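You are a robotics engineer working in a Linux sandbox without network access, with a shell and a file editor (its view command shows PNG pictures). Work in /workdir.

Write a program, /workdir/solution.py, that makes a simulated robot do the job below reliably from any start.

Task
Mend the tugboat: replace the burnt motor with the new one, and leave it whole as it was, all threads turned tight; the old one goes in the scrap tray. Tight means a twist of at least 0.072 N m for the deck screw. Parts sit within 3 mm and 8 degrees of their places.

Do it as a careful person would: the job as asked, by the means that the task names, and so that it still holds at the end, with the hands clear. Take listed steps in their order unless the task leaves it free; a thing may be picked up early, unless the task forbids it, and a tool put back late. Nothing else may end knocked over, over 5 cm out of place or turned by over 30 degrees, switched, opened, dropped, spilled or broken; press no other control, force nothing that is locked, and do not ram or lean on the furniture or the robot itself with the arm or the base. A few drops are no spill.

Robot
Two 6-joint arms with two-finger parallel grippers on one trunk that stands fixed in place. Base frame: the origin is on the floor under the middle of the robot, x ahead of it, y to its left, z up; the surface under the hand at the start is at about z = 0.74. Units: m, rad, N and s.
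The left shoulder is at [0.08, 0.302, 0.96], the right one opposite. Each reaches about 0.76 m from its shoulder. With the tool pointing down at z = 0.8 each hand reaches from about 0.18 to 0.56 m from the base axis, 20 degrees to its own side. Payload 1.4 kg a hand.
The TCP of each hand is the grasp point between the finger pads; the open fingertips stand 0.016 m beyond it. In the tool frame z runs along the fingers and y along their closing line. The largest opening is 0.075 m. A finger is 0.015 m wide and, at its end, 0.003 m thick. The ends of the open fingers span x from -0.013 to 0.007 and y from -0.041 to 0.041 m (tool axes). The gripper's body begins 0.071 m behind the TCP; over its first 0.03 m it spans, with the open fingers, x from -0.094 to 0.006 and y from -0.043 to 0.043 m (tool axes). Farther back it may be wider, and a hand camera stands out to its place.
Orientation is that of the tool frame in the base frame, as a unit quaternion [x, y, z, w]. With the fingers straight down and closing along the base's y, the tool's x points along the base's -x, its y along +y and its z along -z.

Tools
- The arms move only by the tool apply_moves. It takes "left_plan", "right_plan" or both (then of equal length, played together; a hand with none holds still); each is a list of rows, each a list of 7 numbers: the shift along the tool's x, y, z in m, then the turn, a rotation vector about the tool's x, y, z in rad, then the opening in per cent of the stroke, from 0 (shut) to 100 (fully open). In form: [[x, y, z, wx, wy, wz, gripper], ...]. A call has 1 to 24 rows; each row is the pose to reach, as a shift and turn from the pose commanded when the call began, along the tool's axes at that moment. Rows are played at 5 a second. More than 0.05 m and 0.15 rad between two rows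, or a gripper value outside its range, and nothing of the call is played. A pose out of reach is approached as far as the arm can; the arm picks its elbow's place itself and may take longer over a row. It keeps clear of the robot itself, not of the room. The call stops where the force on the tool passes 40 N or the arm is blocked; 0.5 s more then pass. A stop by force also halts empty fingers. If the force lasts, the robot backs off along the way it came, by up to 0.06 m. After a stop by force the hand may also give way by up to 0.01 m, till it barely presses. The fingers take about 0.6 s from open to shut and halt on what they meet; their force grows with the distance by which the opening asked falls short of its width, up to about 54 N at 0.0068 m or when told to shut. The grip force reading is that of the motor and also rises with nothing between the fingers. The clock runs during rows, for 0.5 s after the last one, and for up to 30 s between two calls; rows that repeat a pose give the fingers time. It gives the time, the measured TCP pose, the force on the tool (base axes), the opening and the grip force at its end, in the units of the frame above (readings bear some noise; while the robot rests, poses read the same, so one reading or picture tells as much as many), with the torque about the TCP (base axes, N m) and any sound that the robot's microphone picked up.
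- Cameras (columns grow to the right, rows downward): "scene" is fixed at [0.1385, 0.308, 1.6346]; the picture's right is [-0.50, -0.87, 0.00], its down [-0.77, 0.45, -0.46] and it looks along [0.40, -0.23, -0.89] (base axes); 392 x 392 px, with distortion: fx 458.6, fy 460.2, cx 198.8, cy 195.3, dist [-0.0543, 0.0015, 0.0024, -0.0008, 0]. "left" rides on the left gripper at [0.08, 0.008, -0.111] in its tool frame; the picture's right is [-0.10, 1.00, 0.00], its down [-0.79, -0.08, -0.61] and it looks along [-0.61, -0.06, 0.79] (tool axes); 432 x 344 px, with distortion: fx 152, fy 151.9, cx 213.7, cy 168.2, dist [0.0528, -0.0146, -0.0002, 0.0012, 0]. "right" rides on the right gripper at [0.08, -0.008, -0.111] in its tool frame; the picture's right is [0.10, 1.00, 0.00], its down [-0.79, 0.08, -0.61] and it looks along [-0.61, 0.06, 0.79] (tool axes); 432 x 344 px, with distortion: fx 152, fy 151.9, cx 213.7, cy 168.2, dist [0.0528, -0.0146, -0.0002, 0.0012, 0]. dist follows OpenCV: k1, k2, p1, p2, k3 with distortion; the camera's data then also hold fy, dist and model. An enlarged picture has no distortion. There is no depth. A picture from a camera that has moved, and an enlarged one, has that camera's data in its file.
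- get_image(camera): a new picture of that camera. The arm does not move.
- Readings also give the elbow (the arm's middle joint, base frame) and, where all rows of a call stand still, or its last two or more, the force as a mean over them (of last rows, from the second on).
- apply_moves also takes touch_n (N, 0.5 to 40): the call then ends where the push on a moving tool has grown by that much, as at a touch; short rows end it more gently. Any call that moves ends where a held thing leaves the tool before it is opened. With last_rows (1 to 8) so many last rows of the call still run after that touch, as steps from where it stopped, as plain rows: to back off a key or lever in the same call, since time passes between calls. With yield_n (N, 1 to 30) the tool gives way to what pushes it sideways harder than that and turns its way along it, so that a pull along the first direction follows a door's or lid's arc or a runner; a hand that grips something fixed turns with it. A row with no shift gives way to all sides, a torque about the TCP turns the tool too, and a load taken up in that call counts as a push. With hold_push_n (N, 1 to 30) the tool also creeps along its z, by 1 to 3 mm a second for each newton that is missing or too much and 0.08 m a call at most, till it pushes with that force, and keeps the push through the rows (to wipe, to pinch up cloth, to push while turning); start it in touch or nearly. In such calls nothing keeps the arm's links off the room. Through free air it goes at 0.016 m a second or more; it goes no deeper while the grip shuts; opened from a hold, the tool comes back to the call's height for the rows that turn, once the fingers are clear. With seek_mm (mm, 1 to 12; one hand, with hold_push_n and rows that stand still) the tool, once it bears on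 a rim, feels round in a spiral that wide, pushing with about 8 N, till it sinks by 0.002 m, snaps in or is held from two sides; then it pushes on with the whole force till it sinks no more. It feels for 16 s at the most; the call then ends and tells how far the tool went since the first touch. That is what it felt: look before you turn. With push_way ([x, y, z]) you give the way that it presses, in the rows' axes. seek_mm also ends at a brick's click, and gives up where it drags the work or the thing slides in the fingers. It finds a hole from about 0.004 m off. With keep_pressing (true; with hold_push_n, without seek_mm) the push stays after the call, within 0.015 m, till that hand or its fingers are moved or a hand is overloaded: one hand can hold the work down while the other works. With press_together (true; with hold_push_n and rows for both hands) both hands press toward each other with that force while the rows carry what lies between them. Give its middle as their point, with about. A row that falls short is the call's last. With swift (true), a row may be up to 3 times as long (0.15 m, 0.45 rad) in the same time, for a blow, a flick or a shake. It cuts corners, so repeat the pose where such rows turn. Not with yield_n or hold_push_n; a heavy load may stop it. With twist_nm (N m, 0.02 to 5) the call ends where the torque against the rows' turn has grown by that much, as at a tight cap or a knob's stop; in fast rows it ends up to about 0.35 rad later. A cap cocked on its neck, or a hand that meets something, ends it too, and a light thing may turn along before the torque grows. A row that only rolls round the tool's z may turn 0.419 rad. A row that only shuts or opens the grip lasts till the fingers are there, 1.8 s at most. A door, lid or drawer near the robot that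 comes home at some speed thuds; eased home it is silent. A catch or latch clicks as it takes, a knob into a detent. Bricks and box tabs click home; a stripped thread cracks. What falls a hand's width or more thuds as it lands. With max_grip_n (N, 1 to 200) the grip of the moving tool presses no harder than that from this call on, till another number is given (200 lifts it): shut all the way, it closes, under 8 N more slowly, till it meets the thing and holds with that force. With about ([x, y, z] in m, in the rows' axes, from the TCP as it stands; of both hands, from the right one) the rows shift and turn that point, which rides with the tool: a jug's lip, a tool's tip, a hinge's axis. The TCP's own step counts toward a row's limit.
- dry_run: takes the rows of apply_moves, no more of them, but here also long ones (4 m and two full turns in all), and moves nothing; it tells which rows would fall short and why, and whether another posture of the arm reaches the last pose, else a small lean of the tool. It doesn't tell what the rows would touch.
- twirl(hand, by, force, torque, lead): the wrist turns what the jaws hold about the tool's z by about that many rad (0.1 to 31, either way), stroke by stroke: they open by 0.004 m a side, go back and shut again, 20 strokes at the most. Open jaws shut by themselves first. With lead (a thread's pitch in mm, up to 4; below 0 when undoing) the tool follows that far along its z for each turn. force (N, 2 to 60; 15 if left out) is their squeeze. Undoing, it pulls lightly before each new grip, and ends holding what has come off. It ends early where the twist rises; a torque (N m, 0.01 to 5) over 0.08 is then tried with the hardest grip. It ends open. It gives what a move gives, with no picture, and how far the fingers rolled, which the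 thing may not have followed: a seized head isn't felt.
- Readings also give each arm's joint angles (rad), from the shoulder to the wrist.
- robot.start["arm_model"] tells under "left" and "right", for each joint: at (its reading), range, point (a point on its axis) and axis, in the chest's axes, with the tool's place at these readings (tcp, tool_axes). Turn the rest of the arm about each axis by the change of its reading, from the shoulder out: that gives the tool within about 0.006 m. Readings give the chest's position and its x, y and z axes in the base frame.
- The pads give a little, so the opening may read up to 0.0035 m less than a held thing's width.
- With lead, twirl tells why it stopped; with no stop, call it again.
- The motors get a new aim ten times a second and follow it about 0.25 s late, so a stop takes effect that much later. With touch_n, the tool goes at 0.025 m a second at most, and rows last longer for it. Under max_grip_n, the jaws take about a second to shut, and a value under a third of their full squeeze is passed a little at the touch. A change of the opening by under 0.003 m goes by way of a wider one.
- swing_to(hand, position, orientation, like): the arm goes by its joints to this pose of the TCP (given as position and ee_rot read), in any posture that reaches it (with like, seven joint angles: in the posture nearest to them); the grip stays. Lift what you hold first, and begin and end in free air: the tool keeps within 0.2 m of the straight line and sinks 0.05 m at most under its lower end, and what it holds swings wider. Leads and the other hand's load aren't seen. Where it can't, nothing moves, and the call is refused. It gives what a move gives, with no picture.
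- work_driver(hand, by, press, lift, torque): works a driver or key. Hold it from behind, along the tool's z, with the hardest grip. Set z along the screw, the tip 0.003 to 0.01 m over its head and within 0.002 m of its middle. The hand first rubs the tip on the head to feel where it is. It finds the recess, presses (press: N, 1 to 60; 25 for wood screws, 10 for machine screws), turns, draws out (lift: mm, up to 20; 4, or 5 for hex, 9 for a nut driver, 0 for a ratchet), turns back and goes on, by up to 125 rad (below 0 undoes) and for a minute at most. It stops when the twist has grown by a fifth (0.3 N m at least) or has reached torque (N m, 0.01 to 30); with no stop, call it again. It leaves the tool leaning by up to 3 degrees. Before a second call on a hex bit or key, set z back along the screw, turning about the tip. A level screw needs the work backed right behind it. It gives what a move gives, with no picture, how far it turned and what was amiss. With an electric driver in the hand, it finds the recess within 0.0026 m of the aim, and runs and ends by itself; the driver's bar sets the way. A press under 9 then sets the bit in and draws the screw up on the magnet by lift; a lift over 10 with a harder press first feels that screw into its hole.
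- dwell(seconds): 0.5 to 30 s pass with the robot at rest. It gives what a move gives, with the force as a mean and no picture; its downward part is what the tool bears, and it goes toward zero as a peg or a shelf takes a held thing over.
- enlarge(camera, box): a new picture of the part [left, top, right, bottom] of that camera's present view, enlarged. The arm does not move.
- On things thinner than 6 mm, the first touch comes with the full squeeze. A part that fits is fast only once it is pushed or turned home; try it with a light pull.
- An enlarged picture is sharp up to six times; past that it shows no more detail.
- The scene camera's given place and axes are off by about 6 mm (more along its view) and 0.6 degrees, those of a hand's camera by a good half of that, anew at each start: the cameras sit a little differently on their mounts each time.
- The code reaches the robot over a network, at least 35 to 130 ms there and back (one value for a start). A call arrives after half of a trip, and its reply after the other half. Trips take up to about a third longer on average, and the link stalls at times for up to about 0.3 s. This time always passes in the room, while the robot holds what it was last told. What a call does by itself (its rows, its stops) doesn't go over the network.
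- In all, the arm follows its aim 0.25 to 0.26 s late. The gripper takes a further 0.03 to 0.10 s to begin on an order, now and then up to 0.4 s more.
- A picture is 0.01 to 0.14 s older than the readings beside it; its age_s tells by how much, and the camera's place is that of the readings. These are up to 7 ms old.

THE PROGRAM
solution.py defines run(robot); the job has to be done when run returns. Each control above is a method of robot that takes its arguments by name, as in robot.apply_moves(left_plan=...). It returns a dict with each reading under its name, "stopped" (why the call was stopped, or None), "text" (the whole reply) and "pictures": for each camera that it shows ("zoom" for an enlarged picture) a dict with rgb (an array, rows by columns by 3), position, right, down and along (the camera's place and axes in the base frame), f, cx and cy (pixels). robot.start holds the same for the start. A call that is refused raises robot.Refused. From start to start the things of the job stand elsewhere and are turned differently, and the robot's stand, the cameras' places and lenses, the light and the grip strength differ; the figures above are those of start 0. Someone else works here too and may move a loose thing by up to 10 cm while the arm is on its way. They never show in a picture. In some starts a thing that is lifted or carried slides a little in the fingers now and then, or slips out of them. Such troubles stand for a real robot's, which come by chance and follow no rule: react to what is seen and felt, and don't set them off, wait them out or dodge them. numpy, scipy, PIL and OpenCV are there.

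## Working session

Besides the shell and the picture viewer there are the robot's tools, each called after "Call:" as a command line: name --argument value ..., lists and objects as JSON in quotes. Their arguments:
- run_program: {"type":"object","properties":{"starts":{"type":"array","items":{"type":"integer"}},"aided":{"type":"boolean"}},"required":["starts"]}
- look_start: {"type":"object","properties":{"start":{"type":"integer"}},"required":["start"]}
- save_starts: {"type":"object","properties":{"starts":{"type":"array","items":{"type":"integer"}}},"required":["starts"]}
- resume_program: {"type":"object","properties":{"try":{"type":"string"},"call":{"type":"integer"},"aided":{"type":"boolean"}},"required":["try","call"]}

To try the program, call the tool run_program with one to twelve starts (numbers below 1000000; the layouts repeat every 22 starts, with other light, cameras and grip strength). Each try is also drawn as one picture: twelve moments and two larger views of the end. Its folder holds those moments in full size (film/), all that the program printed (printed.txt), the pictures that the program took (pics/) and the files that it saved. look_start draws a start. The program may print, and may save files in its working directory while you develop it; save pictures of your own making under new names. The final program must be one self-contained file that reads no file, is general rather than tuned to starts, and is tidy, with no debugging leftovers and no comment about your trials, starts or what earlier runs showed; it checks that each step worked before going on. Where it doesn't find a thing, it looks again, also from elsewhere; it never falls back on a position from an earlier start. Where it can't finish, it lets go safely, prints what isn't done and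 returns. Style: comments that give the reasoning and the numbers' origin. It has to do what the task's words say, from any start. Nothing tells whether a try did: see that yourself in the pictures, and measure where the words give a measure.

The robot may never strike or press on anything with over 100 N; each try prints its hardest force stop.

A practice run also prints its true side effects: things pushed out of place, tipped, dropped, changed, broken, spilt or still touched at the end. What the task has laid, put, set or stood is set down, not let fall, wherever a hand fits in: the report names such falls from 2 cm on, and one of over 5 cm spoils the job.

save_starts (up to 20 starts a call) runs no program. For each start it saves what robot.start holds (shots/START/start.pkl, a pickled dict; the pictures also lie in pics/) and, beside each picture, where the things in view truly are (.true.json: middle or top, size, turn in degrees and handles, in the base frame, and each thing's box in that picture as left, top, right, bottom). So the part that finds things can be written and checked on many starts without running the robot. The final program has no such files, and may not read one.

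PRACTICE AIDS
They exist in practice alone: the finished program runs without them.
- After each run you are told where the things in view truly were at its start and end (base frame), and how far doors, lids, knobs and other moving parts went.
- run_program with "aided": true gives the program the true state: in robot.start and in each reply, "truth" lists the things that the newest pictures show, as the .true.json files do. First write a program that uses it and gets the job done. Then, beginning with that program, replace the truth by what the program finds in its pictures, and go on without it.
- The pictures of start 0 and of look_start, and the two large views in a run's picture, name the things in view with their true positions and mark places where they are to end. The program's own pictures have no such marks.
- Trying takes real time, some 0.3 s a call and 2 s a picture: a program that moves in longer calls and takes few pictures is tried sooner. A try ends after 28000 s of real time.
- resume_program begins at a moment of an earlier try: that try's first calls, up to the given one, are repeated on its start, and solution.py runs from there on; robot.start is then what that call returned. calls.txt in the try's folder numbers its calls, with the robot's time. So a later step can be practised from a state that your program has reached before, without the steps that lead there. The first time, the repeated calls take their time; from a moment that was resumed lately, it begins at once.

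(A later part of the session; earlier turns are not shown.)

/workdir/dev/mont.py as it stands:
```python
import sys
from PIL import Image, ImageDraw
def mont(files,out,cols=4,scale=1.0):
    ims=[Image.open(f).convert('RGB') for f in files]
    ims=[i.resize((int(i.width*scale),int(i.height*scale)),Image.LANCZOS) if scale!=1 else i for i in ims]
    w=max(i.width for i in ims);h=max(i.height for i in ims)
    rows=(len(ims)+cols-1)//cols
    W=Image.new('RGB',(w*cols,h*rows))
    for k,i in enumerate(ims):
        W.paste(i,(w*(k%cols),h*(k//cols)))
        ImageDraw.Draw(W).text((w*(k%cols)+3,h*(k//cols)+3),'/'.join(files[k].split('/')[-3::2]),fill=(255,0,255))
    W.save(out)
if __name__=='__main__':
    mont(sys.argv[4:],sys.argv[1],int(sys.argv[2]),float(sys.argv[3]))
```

Call:
run_program --starts '[0,1,2,3,4,5,7,8,9,11,12,13]' --aided true

```text
start 0: the program ran to its end; ended at 1076 s after 596 calls; force stops 0; side effects: none; picture: runs/042_start0/film.png
truly, at the start (base frame, m): tugboat hull middle [0.415, 0.176, 0.775], turned -90.0 degrees; new motor middle [0.506, 0.098, 0.748], turned 62.0 degrees; boat deck middle [0.415, 0.176, 0.805], turned -90.0 degrees; wheelhouse middle [0.415, 0.154, 0.808], turned -90.0 degrees; scrap tray top [0.48, -0.028, 0.744], turned -88.0 degrees; cross screwdriver middle [0.303, 0.042, 0.755], turned -109.0 degrees; screw tray middle [0.525, 0.38, 0.746], turned -90.0 degrees; scrap tray middle [0.48, -0.028, 0.752], turned -88.0 degrees; tugboat leaflet middle [0.707, 0.152, 0.873], turned -99.0 degrees
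truly, at the end (base frame, m): tugboat hull middle [0.416, 0.176, 0.775], turned -89.0 degrees; new motor middle [0.416, 0.21, 0.772], turned 91.0 degrees; boat deck middle [0.416, 0.175, 0.805], turned -88.0 degrees; wheelhouse middle [0.416, 0.154, 0.809], turned -87.0 degrees; burnt motor middle [0.469, -0.032, 0.752], turned -150.0 degrees; scrap tray top [0.48, -0.028, 0.744], turned -88.0 degrees; screw tray middle [0.525, 0.38, 0.746], turned -90.0 degrees; scrap tray middle [0.48, -0.028, 0.752], turned -88.0 degrees; cross screwdriver middle [0.303, 0.042, 0.755], turned -109.0 degrees
SNAP 0 at call 34 pics 27 clock 18.0
SNAP 1 at call 66 pics 36 clock 79.1
SNAP 2 at call 145 pics 45 clock 250.0
SNAP 3 at call 224 pics 54 clock 420.0
SNAP 4 at call 244 pics 61 clock 448.1
SNAP 5 at call 277 pics 70 clock 501.1
SNAP 6 at call 297 pics 77 clock 534.1
SNAP 7 at call 328 pics 88 clock 577.9
SNAP 8 at call 353 pics 95 clock 613.4
SNAP 9 at call 382 pics 106 clock 650.0
SNAP 10 at call 463 pics 113 clock 833.4
SNAP 11 at call 544 pics 120 clock 1013.8
SNAP 12 at call 595 pics 136 clock 1071.9
SNAP 13 at call 596 pics 136 clock 1076.0

start 1: the program ran to its end; ended at 638 s after 378 calls; force stops 1, the hardest at 40 N; side effects: none; picture: runs/042_start1/film.png
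truly, at the start (base frame, m): tugboat hull middle [0.515, 0.176, 0.775], turned -90.0 degrees; new motor middle [0.66, 0.178, 0.748], turned 5.0 degrees; boat deck middle [0.515, 0.176, 0.805], turned -90.0 degrees; wheelhouse middle [0.515, 0.154, 0.808], turned -90.0 degrees; scrap tray top [0.574, -0.04, 0.744], turned 73.0 degrees; cross screwdriver middle [0.408, 0.034, 0.755], turned -80.0 degrees; scrap tray middle [0.574, -0.04, 0.752], turned 73.0 degrees; screw tray middle [0.625, 0.38, 0.746], turned -90.0 degrees
truly, at the end (base frame, m): tugboat hull middle [0.514, 0.175, 0.775], turned -90.0 degrees; new motor middle [0.515, 0.209, 0.772], turned 89.0 degrees; boat deck middle [0.437, 0.368, 0.761], turned -91.0 degrees; blue cell middle [0.53, 0.157, 0.769], turned -90.0 degrees; motor clip middle [0.606, 0.26, 0.749], turned -90.0 degrees; wheelhouse middle [0.421, 0.213, 0.756], turned -90.0 degrees; burnt motor middle [0.571, -0.034, 0.752], turned 130.0 degrees; scrap tray top [0.574, -0.04, 0.744], turned 73.0 degrees; screw tray middle [0.625, 0.38, 0.746], turned -90.0 degrees; tugboat leaflet middle [0.817, 0.107, 0.873], turned -88.0 degrees; cross screwdriver middle [0.408, 0.034, 0.755], turned -80.0 degrees; scrap tray middle [0.574, -0.04, 0.752], turned 73.0 degrees
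SNAP 0 at call 21 pics 15 clock 16.1
SNAP 1 at call 55 pics 24 clock 71.6
SNAP 2 at call 134 pics 33 clock 240.2
SNAP 3 at call 213 pics 42 clock 408.3
SNAP 4 at call 238 pics 50 clock 440.4
SNAP 5 at call 273 pics 59 clock 495.3
SNAP 6 at call 320 pics 74 clock 573.2
SNAP 7 at call 369 pics 92 clock 631.4
FAIL Failed('neither hand can take the clip where it lies')
SNAP fail at call 378 pics 100 clock 634.1

start 2: the program ran to its end; ended at 710 s after 441 calls; force stops 0; side effects: tug burnt is still touched; picture: runs/042_start2/film.png
truly, at the start (base frame, m): tugboat hull middle [0.515, 0.076, 0.775], turned -90.0 degrees; new motor middle [0.366, 0.026, 0.748], turned -60.0 degrees; boat deck middle [0.515, 0.076, 0.805], turned -90.0 degrees; wheelhouse middle [0.515, 0.054, 0.808], turned -90.0 degrees; scrap tray top [0.581, -0.134, 0.744], turned -10.0 degrees; cross screwdriver middle [0.428, -0.18, 0.755], turned -64.0 degrees; scrap tray middle [0.581, -0.134, 0.752], turned -10.0 degrees; screw tray middle [0.625, 0.28, 0.746], turned -90.0 degrees
truly, at the end (base frame, m): tugboat hull middle [0.516, 0.075, 0.775], turned -91.0 degrees; new motor middle [0.366, 0.026, 0.748], turned -60.0 degrees; boat deck middle [0.435, 0.271, 0.761], turned -91.0 degrees; blue cell middle [0.531, 0.057, 0.769], turned -91.0 degrees; motor clip middle [0.532, 0.239, 0.749], turned -91.0 degrees; wheelhouse middle [0.419, 0.113, 0.756], turned -90.0 degrees; scrap tray top [0.581, -0.134, 0.744], turned -10.0 degrees; cross screwdriver middle [0.428, -0.18, 0.755], turned -64.0 degrees; scrap tray middle [0.581, -0.134, 0.752], turned -10.0 degrees
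SNAP 0 at call 23 pics 17 clock 13.6
SNAP 1 at call 60 pics 27 clock 73.5
SNAP 2 at call 139 pics 36 clock 250.3
SNAP 3 at call 218 pics 45 clock 424.9
SNAP 4 at call 238 pics 52 clock 453.0
SNAP 5 at call 274 pics 64 clock 508.4
FAIL Failed('there is no clear way for the left hand')
SNAP fail at call 441 pics 183 clock 710.1

start 3: the program ran to its end; ended at 686 s after 386 calls; force stops 0; side effects: tug clip is still touched; picture: runs/042_start3/film.png
truly, at the start (base frame, m): tugboat hull middle [0.465, 0.026, 0.775], turned -90.0 degrees; new motor middle [0.589, -0.247, 0.748], turned 83.0 degrees; boat deck middle [0.465, 0.026, 0.805], turned -90.0 degrees; wheelhouse middle [0.465, 0.004, 0.808], turned -90.0 degrees; scrap tray top [0.457, -0.22, 0.744], turned 42.0 degrees; cross screwdriver middle [0.315, -0.195, 0.755], turned -107.0 degrees; scrap tray middle [0.457, -0.22, 0.752], turned 42.0 degrees
truly, at the end (base frame, m): tugboat hull middle [0.465, 0.025, 0.775], turned -88.0 degrees; new motor middle [0.464, 0.059, 0.772], turned 92.0 degrees; boat deck middle [0.561, 0.062, 0.761], turned -91.0 degrees; blue cell middle [0.482, 0.007, 0.769], turned -88.0 degrees; motor clip middle [0.385, 0.139, 0.786], turned -91.0 degrees; wheelhouse middle [0.37, 0.064, 0.756], turned -90.0 degrees; burnt motor middle [0.449, -0.214, 0.752], turned 131.0 degrees; scrap tray top [0.458, -0.22, 0.744], turned 42.0 degrees; screw tray middle [0.575, 0.23, 0.746], turned -90.0 degrees; cross screwdriver middle [0.315, -0.195, 0.755], turned -107.0 degrees; scrap tray middle [0.458, -0.22, 0.752], turned 42.0 degrees; tugboat leaflet middle [0.766, 0.086, 0.873], turned -101.0 degrees
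SNAP 0 at call 21 pics 15 clock 13.8
SNAP 1 at call 62 pics 26 clock 81.6
SNAP 2 at call 142 pics 35 clock 261.5
SNAP 3 at call 221 pics 44 clock 435.9
SNAP 4 at call 241 pics 51 clock 463.1
SNAP 5 at call 274 pics 60 clock 514.0
SNAP 6 at call 320 pics 77 clock 586.3
SNAP 7 at call 375 pics 95 clock 671.7
FAIL Failed('there is no clear way for the left hand')
SNAP fail at call 386 pics 99 clock 686.0

start 4: the program ran to its end; ended at 673 s after 410 calls; force stops 0; side effects: tug burnt is still touched; picture: runs/042_start4/film.png
truly, at the start (base frame, m): tugboat hull middle [0.515, 0.126, 0.775], turned -90.0 degrees; new motor middle [0.383, 0.21, 0.748], turned -75.0 degrees; boat deck middle [0.515, 0.126, 0.805], turned -90.0 degrees; wheelhouse middle [0.515, 0.104, 0.808], turned -90.0 degrees; scrap tray top [0.526, -0.102, 0.744], turned -87.0 degrees; cross screwdriver middle [0.387, -0.067, 0.755], turned -80.0 degrees; scrap tray middle [0.526, -0.102, 0.752], turned -87.0 degrees
truly, at the end (base frame, m): tugboat hull middle [0.514, 0.125, 0.775], turned -90.0 degrees; new motor middle [0.383, 0.21, 0.748], turned -75.0 degrees; boat deck middle [0.435, 0.322, 0.761], turned -91.0 degrees; blue cell middle [0.53, 0.107, 0.769], turned -90.0 degrees; motor clip middle [0.532, 0.288, 0.749], turned -91.0 degrees; deck screw middle [0.444, 0.392, 0.746], turned 55.0 degrees; wheelhouse middle [0.42, 0.132, 0.756], turned -90.0 degrees; burnt motor middle [0.313, 0.209, 0.922], turned 161.0 degrees; scrap tray top [0.526, -0.102, 0.744], turned -87.0 degrees; cross screwdriver middle [0.387, -0.067, 0.755], turned -80.0 degrees; screw tray middle [0.625, 0.33, 0.746], turned -90.0 degrees; scrap tray middle [0.526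, -0.102, 0.752], turned -87.0 degrees
SNAP 0 at call 26 pics 19 clock 17.3
SNAP 1 at call 67 pics 30 clock 85.7
SNAP 2 at call 146 pics 39 clock 259.9
SNAP 3 at call 225 pics 48 clock 433.5
SNAP 4 at call 245 pics 55 clock 462.5
SNAP 5 at call 277 pics 64 clock 515.4
FAIL Failed('the scrap tray does not stay where it is')
SNAP fail at call 410 pics 158 clock 669.5

start 5: the program ran to its end; ended at 562 s after 315 calls; force stops 0; side effects: tug burnt is still touched; picture: runs/042_start5/film.png
truly, at the start (base frame, m): tugboat hull middle [0.515, 0.176, 0.775], turned -90.0 degrees; new motor middle [0.609, 0.101, 0.748], turned -106.0 degrees; boat deck middle [0.515, 0.176, 0.805], turned -90.0 degrees; wheelhouse middle [0.515, 0.154, 0.808], turned -90.0 degrees; scrap tray top [0.515, -0.032, 0.744], turned 136.0 degrees; cross screwdriver middle [0.393, -0.067, 0.755], turned -94.0 degrees; scrap tray middle [0.515, -0.032, 0.752], turned 136.0 degrees
truly, at the end (base frame, m): tugboat hull middle [0.515, 0.175, 0.775], turned -90.0 degrees; new motor middle [0.609, 0.101, 0.748], turned -106.0 degrees; boat deck middle [0.434, 0.37, 0.761], turned -90.0 degrees; blue cell middle [0.531, 0.157, 0.769], turned -90.0 degrees; motor clip middle [0.42, 0.116, 0.749], turned -110.0 degrees; wheelhouse middle [0.42, 0.211, 0.756], turned -89.0 degrees; burnt motor middle [0.336, 0.218, 0.783], turned 91.0 degrees; scrap tray top [0.515, -0.032, 0.744], turned 136.0 degrees; cross screwdriver middle [0.393, -0.067, 0.755], turned -94.0 degrees; scrap tray middle [0.515, -0.032, 0.752], turned 136.0 degrees; screw tray middle [0.625, 0.38, 0.746], turned -90.0 degrees
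SNAP 0 at call 31 pics 24 clock 18.6
SNAP 1 at call 64 pics 33 clock 77.6
SNAP 2 at call 143 pics 42 clock 247.7
SNAP 3 at call 222 pics 51 clock 417.5
SNAP 4 at call 242 pics 58 clock 445.8
SNAP 5 at call 279 pics 68 clock 503.1
FAIL Failed('the left arm does not reach')
SNAP fail at call 315 pics 82 clock 562.0

start 7: the program ran to its end; ended at 238 s after 135 calls; force stops 0; side effects: none; picture: runs/042_start7/film.png
truly, at the start (base frame, m): tugboat hull middle [0.515, 0.026, 0.775], turned -90.0 degrees; new motor middle [0.405, 0.022, 0.748], turned 171.0 degrees; boat deck middle [0.515, 0.026, 0.805], turned -90.0 degrees; wheelhouse middle [0.515, 0.004, 0.808], turned -90.0 degrees; scrap tray top [0.562, -0.193, 0.744], turned -64.0 degrees; cross screwdriver middle [0.363, -0.138, 0.755], turned -79.0 degrees; screw tray middle [0.625, 0.23, 0.746], turned -90.0 degrees; scrap tray middle [0.562, -0.193, 0.752], turned -64.0 degrees
truly, at the end (base frame, m): tugboat hull middle [0.516, 0.025, 0.775], turned -89.0 degrees; new motor middle [0.405, 0.022, 0.748], turned 171.0 degrees; boat deck middle [0.516, 0.025, 0.805], turned -89.0 degrees; deck screw middle [0.523, 0.095, 0.793], turned 41.0 degrees; wheelhouse middle [0.422, 0.111, 0.756], turned -90.0 degrees; scrap tray top [0.562, -0.193, 0.744], turned -64.0 degrees; screw tray middle [0.625, 0.23, 0.746], turned -90.0 degrees; cross screwdriver middle [0.363, -0.138, 0.755], turned -79.0 degrees; scrap tray middle [0.562, -0.193, 0.752], turned -64.0 degrees; tugboat leaflet middle [0.87, 0.057, 0.873], turned -93.0 degrees
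SNAP 0 at call 18 pics 12 clock 13.1
SNAP 1 at call 56 pics 22 clock 71.5
SNAP 2 at call 135 pics 31 clock 237.6
FAIL Failed('the left arm does not reach')
SNAP fail at call 135 pics 31 clock 237.6

start 8: the program ran to its end; ended at 1258 s after 658 calls; force stops 0; side effects: none; picture: runs/042_start8/film.png
truly, at the start (base frame, m): tugboat hull middle [0.465, 0.176, 0.775], turned -90.0 degrees; new motor middle [0.557, 0.111, 0.748], turned -5.0 degrees; boat deck middle [0.465, 0.176, 0.805], turned -90.0 degrees; wheelhouse middle [0.465, 0.154, 0.808], turned -90.0 degrees; scrap tray top [0.551, -0.109, 0.744], turned 157.0 degrees; cross screwdriver middle [0.387, -0.123, 0.755], turned -100.0 degrees; scrap tray middle [0.551, -0.109, 0.752], turned 157.0 degrees; screw tray middle [0.575, 0.38, 0.746], turned -90.0 degrees
truly, at the end (base frame, m): tugboat hull middle [0.466, 0.176, 0.775], turned -89.0 degrees; boat deck middle [0.466, 0.175, 0.805], turned -88.0 degrees; deck screw middle [0.474, 0.246, 0.789], turned -55.0 degrees; wheelhouse middle [0.467, 0.154, 0.808], turned -88.0 degrees; burnt motor middle [0.536, -0.094, 0.752], turned 131.0 degrees; scrap tray top [0.551, -0.11, 0.744], turned 157.0 degrees; cross screwdriver middle [0.387, -0.123, 0.755], turned -100.0 degrees; screw tray middle [0.575, 0.38, 0.746], turned -90.0 degrees; scrap tray middle [0.551, -0.11, 0.752], turned 157.0 degrees
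SNAP 0 at call 23 pics 17 clock 13.7
SNAP 1 at call 59 pics 27 clock 80.0
SNAP 2 at call 138 pics 36 clock 265.9
SNAP 3 at call 217 pics 45 clock 449.5
SNAP 4 at call 237 pics 52 clock 478.5
SNAP 5 at call 270 pics 61 clock 535.3
SNAP 6 at call 387 pics 131 clock 725.0
SNAP 7 at call 416 pics 142 clock 761.9
SNAP 8 at call 441 pics 149 clock 795.5
SNAP 9 at call 470 pics 160 clock 836.2
SNAP 10 at call 551 pics 167 clock 1028.3
SNAP 11 at call 632 pics 174 clock 1219.3
SNAP 12 at call 657 pics 181 clock 1253.6
SNAP 13 at call 658 pics 181 clock 1257.5

start 9: the program ran to its end; ended at 671 s after 412 calls; force stops 0; side effects: tug burnt is still touched; picture: runs/042_start9/film.png
truly, at the start (base frame, m): tugboat hull middle [0.415, 0.176, 0.775], turned -90.0 degrees; new motor middle [0.527, 0.048, 0.748], turned -148.0 degrees; boat deck middle [0.415, 0.176, 0.805], turned -90.0 degrees; wheelhouse middle [0.415, 0.154, 0.808], turned -90.0 degrees; scrap tray top [0.573, -0.073, 0.744], turned -135.0 degrees; cross screwdriver middle [0.362, -0.091, 0.755], turned -96.0 degrees; screw tray middle [0.525, 0.38, 0.746], turned -90.0 degrees; scrap tray middle [0.573, -0.073, 0.752], turned -135.0 degrees; tugboat leaflet middle [0.694, 0.265, 0.873], turned -92.0 degrees
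truly, at the end (base frame, m): tugboat hull middle [0.414, 0.175, 0.776], turned -90.0 degrees; new motor middle [0.527, 0.048, 0.748], turned -148.0 degrees; boat deck middle [0.512, 0.211, 0.761], turned -90.0 degrees; blue cell middle [0.43, 0.157, 0.769], turned -90.0 degrees; motor clip middle [0.337, 0.292, 0.749], turned -89.0 degrees; wheelhouse middle [0.32, 0.213, 0.756], turned -90.0 degrees; burnt motor middle [0.58, -0.072, 0.787], turned -67.0 degrees; scrap tray top [0.573, -0.073, 0.744], turned -135.0 degrees; scrap tray middle [0.573, -0.073, 0.752], turned -135.0 degrees; cross screwdriver middle [0.362, -0.091, 0.755], turned -96.0 degrees; small parts carton middle [0.805, -0.28, 0.805], turned -95.0 degrees; tugboat leaflet middle [0.694, 0.265, 0.873], turned -92.0 degrees; screw tray middle [0.525, 0.38, 0.746], turned -90.0 degrees
SNAP 0 at call 19 pics 13 clock 13.2
SNAP 1 at call 52 pics 22 clock 68.0
SNAP 2 at call 131 pics 31 clock 238.2
SNAP 3 at call 210 pics 40 clock 406.4
SNAP 4 at call 230 pics 47 clock 432.9
SNAP 5 at call 264 pics 56 clock 485.1
FAIL Failed('the scrap tray does not stay where it is')
SNAP fail at call 412 pics 157 clock 670.2

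start 11: the program ran to its end; ended at 573 s after 299 calls; force stops 0; side effects: tug burnt is still touched; picture: runs/042_start11/film.png
truly, at the start (base frame, m): tugboat hull middle [0.515, 0.176, 0.775], turned -90.0 degrees; new motor middle [0.531, -0.024, 0.748], turned 120.0 degrees; boat deck middle [0.515, 0.176, 0.805], turned -90.0 degrees; wheelhouse middle [0.515, 0.154, 0.808], turned -90.0 degrees; scrap tray top [0.633, -0.03, 0.744], turned 81.0 degrees; cross screwdriver middle [0.5, -0.194, 0.755], turned -91.0 degrees; screw tray middle [0.625, 0.38, 0.746], turned -90.0 degrees; scrap tray middle [0.633, -0.03, 0.752], turned 81.0 degrees
truly, at the end (base frame, m): tugboat hull middle [0.515, 0.175, 0.775], turned -90.0 degrees; new motor middle [0.531, -0.024, 0.748], turned 120.0 degrees; boat deck middle [0.612, 0.211, 0.761], turned -91.0 degrees; blue cell middle [0.53, 0.157, 0.769], turned -90.0 degrees; motor clip middle [0.437, 0.293, 0.749], turned -90.0 degrees; wheelhouse middle [0.42, 0.213, 0.756], turned -90.0 degrees; burnt motor middle [0.422, 0.121, 0.784], turned 91.0 degrees; scrap tray top [0.633, -0.03, 0.744], turned 81.0 degrees; scrap tray middle [0.633, -0.03, 0.752], turned 81.0 degrees; screw tray middle [0.625, 0.38, 0.746], turned -90.0 degrees; cross screwdriver middle [0.5, -0.194, 0.755], turned -91.0 degrees; tugboat leaflet middle [0.861, 0.109, 0.873], turned -88.0 degrees
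SNAP 0 at call 20 pics 14 clock 12.8
SNAP 1 at call 53 pics 23 clock 70.4
SNAP 2 at call 132 pics 32 clock 251.6
SNAP 3 at call 211 pics 41 clock 433.9
SNAP 4 at call 232 pics 48 clock 462.7
SNAP 5 at call 266 pics 57 clock 517.4
FAIL Failed('there is no room to put the burnt motor down')
SNAP fail at call 299 pics 68 clock 572.6

start 12: the program ran to its end; ended at 780 s after 436 calls; force stops 0; side effects: tug burnt is still touched; picture: runs/042_start12/film.png
truly, at the start (base frame, m): tugboat hull middle [0.515, 0.176, 0.775], turned -90.0 degrees; new motor middle [0.625, 0.027, 0.748], turned -153.0 degrees; boat deck middle [0.515, 0.176, 0.805], turned -90.0 degrees; wheelhouse middle [0.515, 0.154, 0.808], turned -90.0 degrees; scrap tray top [0.666, -0.087, 0.744], turned -141.0 degrees; cross screwdriver middle [0.417, -0.063, 0.755], turned -117.0 degrees; screw tray middle [0.625, 0.38, 0.746], turned -90.0 degrees; scrap tray middle [0.666, -0.087, 0.752], turned -141.0 degrees
truly, at the end (base frame, m): tugboat hull middle [0.514, 0.175, 0.775], turned -90.0 degrees; new motor middle [0.625, 0.027, 0.748], turned -153.0 degrees; boat deck middle [0.612, 0.211, 0.761], turned -91.0 degrees; blue cell middle [0.53, 0.157, 0.769], turned -90.0 degrees; motor clip middle [0.436, 0.293, 0.749], turned -89.0 degrees; wheelhouse middle [0.421, 0.213, 0.756], turned -90.0 degrees; burnt motor middle [0.263, -0.299, 0.964], turned 0.0 degrees; scrap tray top [0.666, -0.087, 0.744], turned -141.0 degrees; screw tray middle [0.625, 0.38, 0.746], turned -90.0 degrees; tugboat leaflet middle [0.813, 0.274, 0.873], turned -95.0 degrees; cross screwdriver middle [0.417, -0.063, 0.755], turned -117.0 degrees; scrap tray middle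 [0.666, -0.087, 0.752], turned -141.0 degrees
SNAP 0 at call 20 pics 14 clock 13.8
SNAP 1 at call 54 pics 23 clock 73.3
SNAP 2 at call 133 pics 32 clock 248.5
SNAP 3 at call 212 pics 41 clock 423.2
SNAP 4 at call 233 pics 48 clock 450.8
SNAP 5 at call 265 pics 57 clock 504.4
FAIL Failed('the scrap tray does not stay where it is')
SNAP fail at call 436 pics 163 clock 778.5

start 13: the program ran to its end; ended at 1175 s after 640 calls; force stops 0; side effects: none; picture: runs/042_start13/film.png
truly, at the start (base frame, m): tugboat hull middle [0.465, 0.026, 0.775], turned -90.0 degrees; new motor middle [0.376, -0.17, 0.748], turned -120.0 degrees; boat deck middle [0.465, 0.026, 0.805], turned -90.0 degrees; wheelhouse middle [0.465, 0.004, 0.808], turned -90.0 degrees; scrap tray top [0.528, -0.292, 0.744], turned 168.0 degrees; cross screwdriver middle [0.387, -0.314, 0.755], turned -79.0 degrees; scrap tray middle [0.528, -0.292, 0.752], turned 168.0 degrees; screw tray middle [0.575, 0.23, 0.746], turned -90.0 degrees
truly, at the end (base frame, m): tugboat hull middle [0.464, 0.026, 0.775], turned -92.0 degrees; new motor middle [0.465, 0.061, 0.772], turned 88.0 degrees; boat deck middle [0.465, 0.026, 0.805], turned -91.0 degrees; deck screw middle [0.476, 0.096, 0.789], turned -19.0 degrees; wheelhouse middle [0.464, 0.004, 0.808], turned -91.0 degrees; burnt motor middle [0.526, -0.288, 0.752], turned 89.0 degrees; scrap tray top [0.528, -0.292, 0.744], turned 168.0 degrees; cross screwdriver middle [0.387, -0.314, 0.755], turned -79.0 degrees; scrap tray middle [0.528, -0.292, 0.752], turned 168.0 degrees; screw tray middle [0.575, 0.23, 0.746], turned -90.0 degrees
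SNAP 0 at call 47 pics 38 clock 32.2
SNAP 1 at call 79 pics 47 clock 89.0
SNAP 2 at call 158 pics 56 clock 264.6
SNAP 3 at call 237 pics 65 clock 437.8
SNAP 4 at call 263 pics 75 clock 475.3
SNAP 5 at call 295 pics 84 clock 526.3
SNAP 6 at call 336 pics 98 clock 599.2
SNAP 7 at call 397 pics 121 clock 690.2
SNAP 8 at call 422 pics 128 clock 725.3
SNAP 9 at call 451 pics 139 clock 762.5
SNAP 10 at call 532 pics 146 clock 948.3
SNAP 11 at call 613 pics 153 clock 1132.5
SNAP 12 at call 638 pics 160 clock 1168.8
SNAP 13 at call 640 pics 160 clock 1175.2
```

```bash
cd /workdir/runs/042_start9; sed -n '/===== 6/,$p' log.txt | cut -c1-190 | head -110
```

```text
===== 6 put the burnt motor in the scrap tray
#264 take_off burnt motor
#264 .travel left (-0.3 31.4 93.0 | -127.4 127.1 -0.1) 32
      v46 59/84 144/174 cam (-0.3 1.9 -0.8 | 0.2 0.1 0.2) body (-1.0 -1.4 0.0 | 0.0 -0.1 0.2)
      v47 48/72 144/169 cam (0.2 0.4 0.0 | -0.0 -0.0 0.1) body (-1.0 -1.6 0.0 | 0.0 -0.1 0.2)
   #269 move left tip [-2.1 31.2 55. ] off (-0.9 0.8 -1.5 | 0.3 0.1 0.2) F [-3.3  0.   1.3] M [0.12, 0.04, -0.03] gap 31.7 ff 0.2
   #270 move left tip [-0.8 30.7 51.8] off (0.3 0.3 0.3 | 0.2 -0.0 0.1) F [-2.4  0.7  2.3] M [0.05, 0.02, -0.04] gap 31.7 ff 0.0
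   #271 move left tip [-1.7 30.6 27.9] off (-0.5 0.2 0.3 | 0.3 0.1 0.0) F [-1.   0.2  2.3] M [0.09, 0.04, -0.03] gap 31.7 ff 0.0
   #272 jaws left tip [-1.3 30.2 27.9] off (-0.1 -0.2 0.3 | 0.2 -0.0 0.0) F [-0.7  0.6  1.5] M [0.01, 0.02, 0.01] gap 19.0 ff 21.6
#273 .release_boat
#273 .check_load left
      v48 56/72 cam (0.0 0.0 -0.0 | -0.0 -0.0 -0.0) body (3.2 -0.2 12.2 | 127.4 -127.0 -0.7)
   load (-0.2 3.1 12.2 | -127.4 127.0 0.7)
   T@273 tugboat hull [-1. -1. 36.] yaw -90.0 tilt 0 [ 8. 63.]
   T@273 burnt motor [ 1. 32. 71.] yaw 91.0 tilt 0 [63. 78.]
      v49 57/80 76/88 cam (-0.3 0.1 -0.2 | -0.0 0.1 0.0) body (-0.8 -1.7 0.0 | 0.0 -0.1 0.2)
#275 scrap
#275 .fetch burnt motor
#275 ..park left
#275 ...travel left (-14.2 167.1 54.7 | -127.4 127.0 0.7)
#276 ...check_load left
      v50 59/72 cam (-0.0 0.0 0.0 | -0.0 0.0 0.0) body (3.3 -0.2 12.1 | 127.2 -127.2 -0.7)
   load (-0.2 3.2 12.1 | -127.2 127.2 0.7)
   T@276 tugboat hull [-1. -1. 36.] yaw -90.0 tilt 0 [ 8. 63.]
   T@276 burnt motor [-16. 167.  43.] yaw 90.0 tilt 1 [35. 51.]
      v51 60/71 29/29 cam (0.8 -2.0 0.5 | -0.1 -0.1 -0.2) body (-0.7 -1.3 0.0 | 0.0 -0.1 0.1)
   #280 move left tip [-15.9 151.6  39.5] off (-1.6 0.3 0.4 | 0.0 0.1 -0.1) F [ 5.8  0.8 -1.9] M [-0.05, 0.06, -0.07] gap 19.0 ff 21.5
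#280 ...lay_down left (-14.0 148.0 7.5 | 0.0 0.0 0.0)
   #282 press(5, 5) left tip [-13.1 152.1   3.3] off (1.1 0.8 -0.4 | 0.1 0.0 0.2) F [-5.1 -1.7  2.3] M [-0.02, -0.04, -0.04] gap 19.0 ff 21.2
   #283 jaws left tip [-14.1 151.6   2.7] off (0.2 0.2 -1.0 | 0.2 0.2 0.1) F [0.1 0.2 2.4] M [-0.08, 0.04, 0.05] gap 32.0 ff 0.0
#284 ..pick_up burnt motor left Grip(place [ 0.   3.5 -2. ] (-0.0 -4.2 11.4 | -110.4 110.4 29.6) w19.3 skew0)
#284 ...travel left (-12.8 144.6 54.9 | -110.6 110.2 29.6) 32
      v52 27/31 46/46 cam (0.4 0.4 -0.2 | 0.1 -0.1 0.1) body (-0.7 -0.7 0.1 | 0.0 -0.1 0.1)
      v53 53/58 cam (-0.0 0.0 -0.0 | -0.0 0.0 0.0) body (-12.9 144.1 9.0 | -0.0 0.0 0.7)
   #288 move left tip [-11.  147.7  39.4] off (1.9 0.1 0.3 | 0.0 -0.2 -0.2) F [-3.7  1.8  1.9] M [0.0, 0.01, -0.03] gap 32.0 ff 0.1
   #289 move left tip [-14.8 147.3  30.3] off (-1.9 -0.3 -0.8 | 0.0 0.2 -0.2) F [-1.   1.4  2.2] M [0.07, 0.08, -0.03] gap 32.0 ff 0.0
      v54 43/43 cam (0.0 0.0 -0.0 | -0.0 0.0 0.0) body (-12.6 143.7 10.0 | -0.0 -0.0 0.2)
   #291 move left tip [-13.1 147.   21.9] off (-0.5 -0.2 -0.0 | -0.1 -0.1 -0.2) F [-0.2  0.3  3.4] M [0.03, 0.05, 0.04] gap 32.0 ff 0.0
   #292 move left tip [-12.5 147.9   8.4] off (0.1 0.7 0.4 | -0.1 0.1 -0.3) F [-0.6 -0.6  3.2] M [-0.04, -0.04, 0.01] gap 32.0 ff 0.1
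   #293 jaws left tip [-12.3 147.5   8.1] off (0.4 0.3 0.2 | -0.0 0.2 -0.4) F [ 1.1 -0.3  2.2] M [-0.08, 0.05, -0.03] gap 18.7 ff 21.9
#294 ...check_load left
      v55 53/63 cam (0.0 -0.0 -0.0 | 0.0 0.0 0.0) body (1.3 0.2 12.2 | 108.9 -109.4 -33.5)
   load (0.5 -5.5 10.9 | -108.9 109.4 33.5)
   T@294 tugboat hull [-1. -1. 36.] yaw -90.0 tilt 0 [ 8. 63.]
   T@294 burnt motor [-12. 152.  45.] yaw 90.0 tilt 1 [37. 53.]
#295 .travel left (141.6 -236.3 62.4 | 63.2 134.7 -16.8)
#298 .check_load left
      v56 40/62 cam (0.0 0.0 -0.0 | -0.0 0.0 -0.0) body (1.1 0.1 12.4 | 108.9 -109.9 -33.6)
      v57 35/59 cam (0.0 0.0 0.0 | -0.0 0.0 -0.0) body (0.7 -0.3 13.8 | 108.9 -107.6 -35.5)
      v58 8/54 cam (0.0 0.0 0.0 | -0.0 0.0 -0.0) body (4.2 -0.3 17.0 | 108.3 -110.0 -33.4)
      v59 37/66 cam (-0.0 -0.0 0.0 | 0.0 0.0 0.0) body (1.7 0.4 11.2 | 107.1 -108.6 -35.2)
      v60 40/59 cam (0.0 0.0 0.0 | -0.0 0.0 -0.0) body (1.6 -0.3 13.7 | 106.5 -104.1 -40.3)
      v61 10/59 cam (0.0 0.0 0.0 | -0.0 0.0 -0.0) body (3.8 -0.1 16.9 | 103.0 -106.3 -38.4)
      v62 34/58 cam (0.0 0.0 -0.0 | -0.0 -0.0 -0.0) body (0.6 -0.1 13.3 | 109.9 -110.3 -32.6)
      v63 14/59 cam (-0.0 0.0 0.0 | -0.0 -0.0 -0.0) body (3.4 -0.6 14.7 | 114.0 -112.9 -27.7)
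      v64 9/50 cam (0.0 0.0 0.0 | -0.0 0.0 -0.0) body (4.2 -0.3 17.0 | 114.6 -113.0 -27.5)
   load (0.4 -7.5 11.6 | -106.5 104.1 40.3)
   T@298 tugboat hull [-1. -1. 36.] yaw -90.0 tilt 0 [ 8. 63.]
   T@298 burnt motor [ 148. -239.   39.] yaw -49.0 tilt 2 [31. 47.]
      v65 0/0 0/0 cam (0.0 -0.0 0.0 | -0.0 -0.0 -0.0) body (-0.7 -0.7 0.1 | 0.0 -0.1 0.1)
      v66 0/0 0/0 cam (0.0 -0.0 0.0 | -0.0 -0.0 -0.0) body (-0.7 -0.7 0.1 | 0.0 -0.1 0.1)
      v67 45/89 cam (0.0 0.0 -0.0 | 0.0 0.0 0.0) body (164.6 -261.9 0.5 | 0.1 -0.4 -135.0)
#301 .find scrap tray
      v68 35/92 cam (0.0 -0.0 -0.0 | 0.0 0.0 0.0) body (169.4 -265.8 3.1 | 0.3 0.0 -130.3)
      v69 0/49 cam (0.0 0.0 0.0 | 0.0 0.0 0.0) body (300.5 -100.9 -0.0 | 0.0 -0.0 -24.0)
      v70 9/62 cam (-0.0 -0.0 -0.0 | -0.0 0.0 0.0) body (-269.8 -59.7 0.0 | -0.0 0.0 -90.1)
      v71 37/65 cam (0.0 0.0 0.0 | 0.0 -0.0 -0.0) body (-279.8 236.7 -0.0 | -0.0 -0.0 -0.1)
      v72 26/102 cam (-0.0 -0.0 -0.0 | -0.0 0.0 -0.0) body (-269.9 -307.4 0.0 | -0.0 0.0 90.0)
      v73 48/112 cam (-0.0 -0.0 -0.0 | -0.0 0.0 -0.0) body (393.8 -415.7 0.0 | 0.0 0.0 174.9)
      v74 14/37 cam (-0.0 -0.0 0.0 | -0.0 0.0 -0.0) body (-5.9 -196.5 -0.0 | -0.0 0.0 175.3)
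#310 ..travel left (-157.2 62.0 177.5 | 19.4 163.9 -2.5)
      v75 127/148 46/47 cam (-0.8 1.6 -0.3 | 0.4 0.1 0.0) body (0.0 -1.3 0.1 | 0.0 -0.1 0.2)
      v76 16/100 cam (0.0 0.0 0.0 | 0.0 -0.0 0.0) body (247.2 208.3 -0.3 | -0.0 0.1 21.5)
      v77 16/59 cam (-0.0 -0.0 0.0 | -0.0 0.0 -0.0) body (-272.4 -108.3 -0.0 | -0.0 0.0 88.1)
      v78 45/110 cam (-0.0 0.0 -0.0 | -0.0 0.0 0.0) body (119.0 211.7 0.2 | -0.1 -0.1 89.4)
      v79 32/68 cam (0.0 0.0 0.0 | 0.0 -0.0 0.0) body (1.2 49.3 -0.1 | -0.0 0.1 -89.4)
      v80 18/53 cam (0.0 -0.0 0.0 | -0.0 -0.0 0.0) body (9.2 -59.1 -0.1 | -0.1 0.1 179.9)
#320 ..travel left (8.0 63.8 196.8 | 9.8 154.7 -2.2)
      v81 118/128 119/130 cam (-1.6 -1.9 0.2 | -0.1 0.1 -0.2) body (-0.4 -1.3 0.1 | 0.0 -0.0 0.0)
      v82 96/110 cam (-0.0 0.0 0.0 | -0.0 -0.0 0.0) body (160.1 -250.3 -1.1 | 0.6 -0.4 -134.6)
#324 .fetch burnt motor
#324 .travel left (157.1 -243.3 63.1 | 81.2 118.8 -26.8)
#326 .check_load left
      v83 42/58 cam (-0.0 -0.0 -0.0 | -0.0 -0.0 0.0) body (1.6 -0.2 13.7 | 107.0 -103.6 -41.5)
      v84 42/59 cam (0.0 -0.0 0.0 | -0.0 0.0 0.0) body (1.4 -0.3 14.2 | 107.1 -103.7 -41.5)
      v85 14/53 cam (-0.0 -0.0 -0.0 | 0.0 -0.0 0.0) body (5.8 -0.4 18.6 | 106.3 -104.2 -40.6)
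      v86 41/63 cam (-0.0 0.0 -0.0 | -0.0 -0.0 -0.0) body (2.3 -0.4 13.8 | 104.8 -99.2 -44.7)
      v87 29/62 cam (0.0 0.0 0.0 | -0.0 0.0 -0.0) body (2.2 -0.7 15.4 | 104.2 -97.3 -48.4)
      v88 17/58 cam (0.0 -0.0 0.0 | 0.0 0.0 0.0) body (4.9 -0.5 17.9 | 102.0 -100.2 -45.3)
      v89 42/61 cam (0.0 -0.0 0.0 | -0.0 0.0 0.0) body (0.4 -0.2 13.7 | 111.9 -109.1 -34.5)
      v90 16/58 cam (0.0 -0.0 0.0 | -0.0 0.0 -0.0) body (2.5 -0.4 15.2 | 112.8 -106.9 -34.9)
      v91 11/53 cam (-0.0 0.0 -0.0 | -0.0 -0.0 -0.0) body (6.7 -0.8 19.1 | 110.2 -108.5 -35.3)
   load (0.7 -7.5 11.6 | -107.0 103.6 41.5)
   T@326 tugboat hull [-1. -1. 36.] yaw -90.0 tilt 0 [ 8. 63.]
   T@326 burnt motor [ 168. -250.   47.] yaw -68.0 tilt 9 [37. 58.]
      v92 0/0 0/0 cam (-0.0 0.0 -0.0 | 0.0 0.0 0.0) body (-0.4 -1.3 0.1 | 0.0 -0.0 0.0)
      v93 0/0 0/0 cam (-0.0 0.0 -0.0 | 0.0 0.0 0.0) body (-0.4 -1.3 0.1 | 0.0 -0.0 0.0)
      v94 4/99 cam (-0.0 -0.0 -0.0 | 0.0 -0.0 -0.0) body (161.6 -263.4 0.1 | -0.1 -0.0 -134.4)
#329 .find scrap tray
      v95 41/96 cam (0.0 0.0 -0.0 | 0.0 -0.0 0.0) body (161.9 -271.7 2.2 | -0.8 -0.0 -135.4)
      v96 23/95 cam (-0.0 0.0 -0.0 | 0.0 0.0 -0.0) body (-269.9 -98.5 0.0 | -0.0 0.0 -90.1)
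      v97 37/64 cam (0.0 -0.0 -0.0 | -0.0 -0.0 -0.0) body (-279.8 236.7 0.0 | 0.0 -0.0 -0.1)
      v98 26/102 cam (-0.0 0.0 -0.0 | 0.0 0.0 -0.0) body (-269.9 -311.6 0.0 | -0.0 0.0 89.9)
      v99 48/112 cam (-0.0 -0.0 -0.0 | -0.0 0.0 -0.0) body (393.8 -415.7 0.0 | 0.0 0.0 174.9)
      v100 14/94 cam (0.0 0.0 0.0 | 0.0 -0.0 0.0) body (-16.5 -243.3 -0.0 | 0.0 0.0 -86.3)
#337 ..travel left (-157.2 62.0 177.5 | 19.4 163.9 -2.5)
      v101 128/148 39/39 cam (0.6 -0.4 0.6 | -0.1 -0.2 -0.1) body (0.0 -1.3 0.1 | 0.0 -0.0 0.1)
      v102 16/59 cam (-0.0 -0.0 0.0 | -0.0 0.0 -0.0) body (-272.8 -131.5 -0.0 | -0.0 0.0 88.2)
      v103 33/107 cam (-0.0 0.0 0.0 | 0.0 -0.0 0.0) body (232.1 218.3 -0.1 | -0.1 0.1 -91.9)
      v104 43/110 cam (-0.0 0.0 -0.0 | 0.0 0.0 0.0) body (119.3 212.2 0.1 | -0.2 0.0 89.5)
```

```bash
cd /workdir/runs; python3 ../dev/mont.py ../dev/a.png 3 0.7 042_start9/v055.jpg 042_start9/v056.jpg 042_start9/v067.jpg 042_start9/v068.jpg 042_start9/v082.jpg 042_start9/v094.jpg
```

```text
(no output)
```

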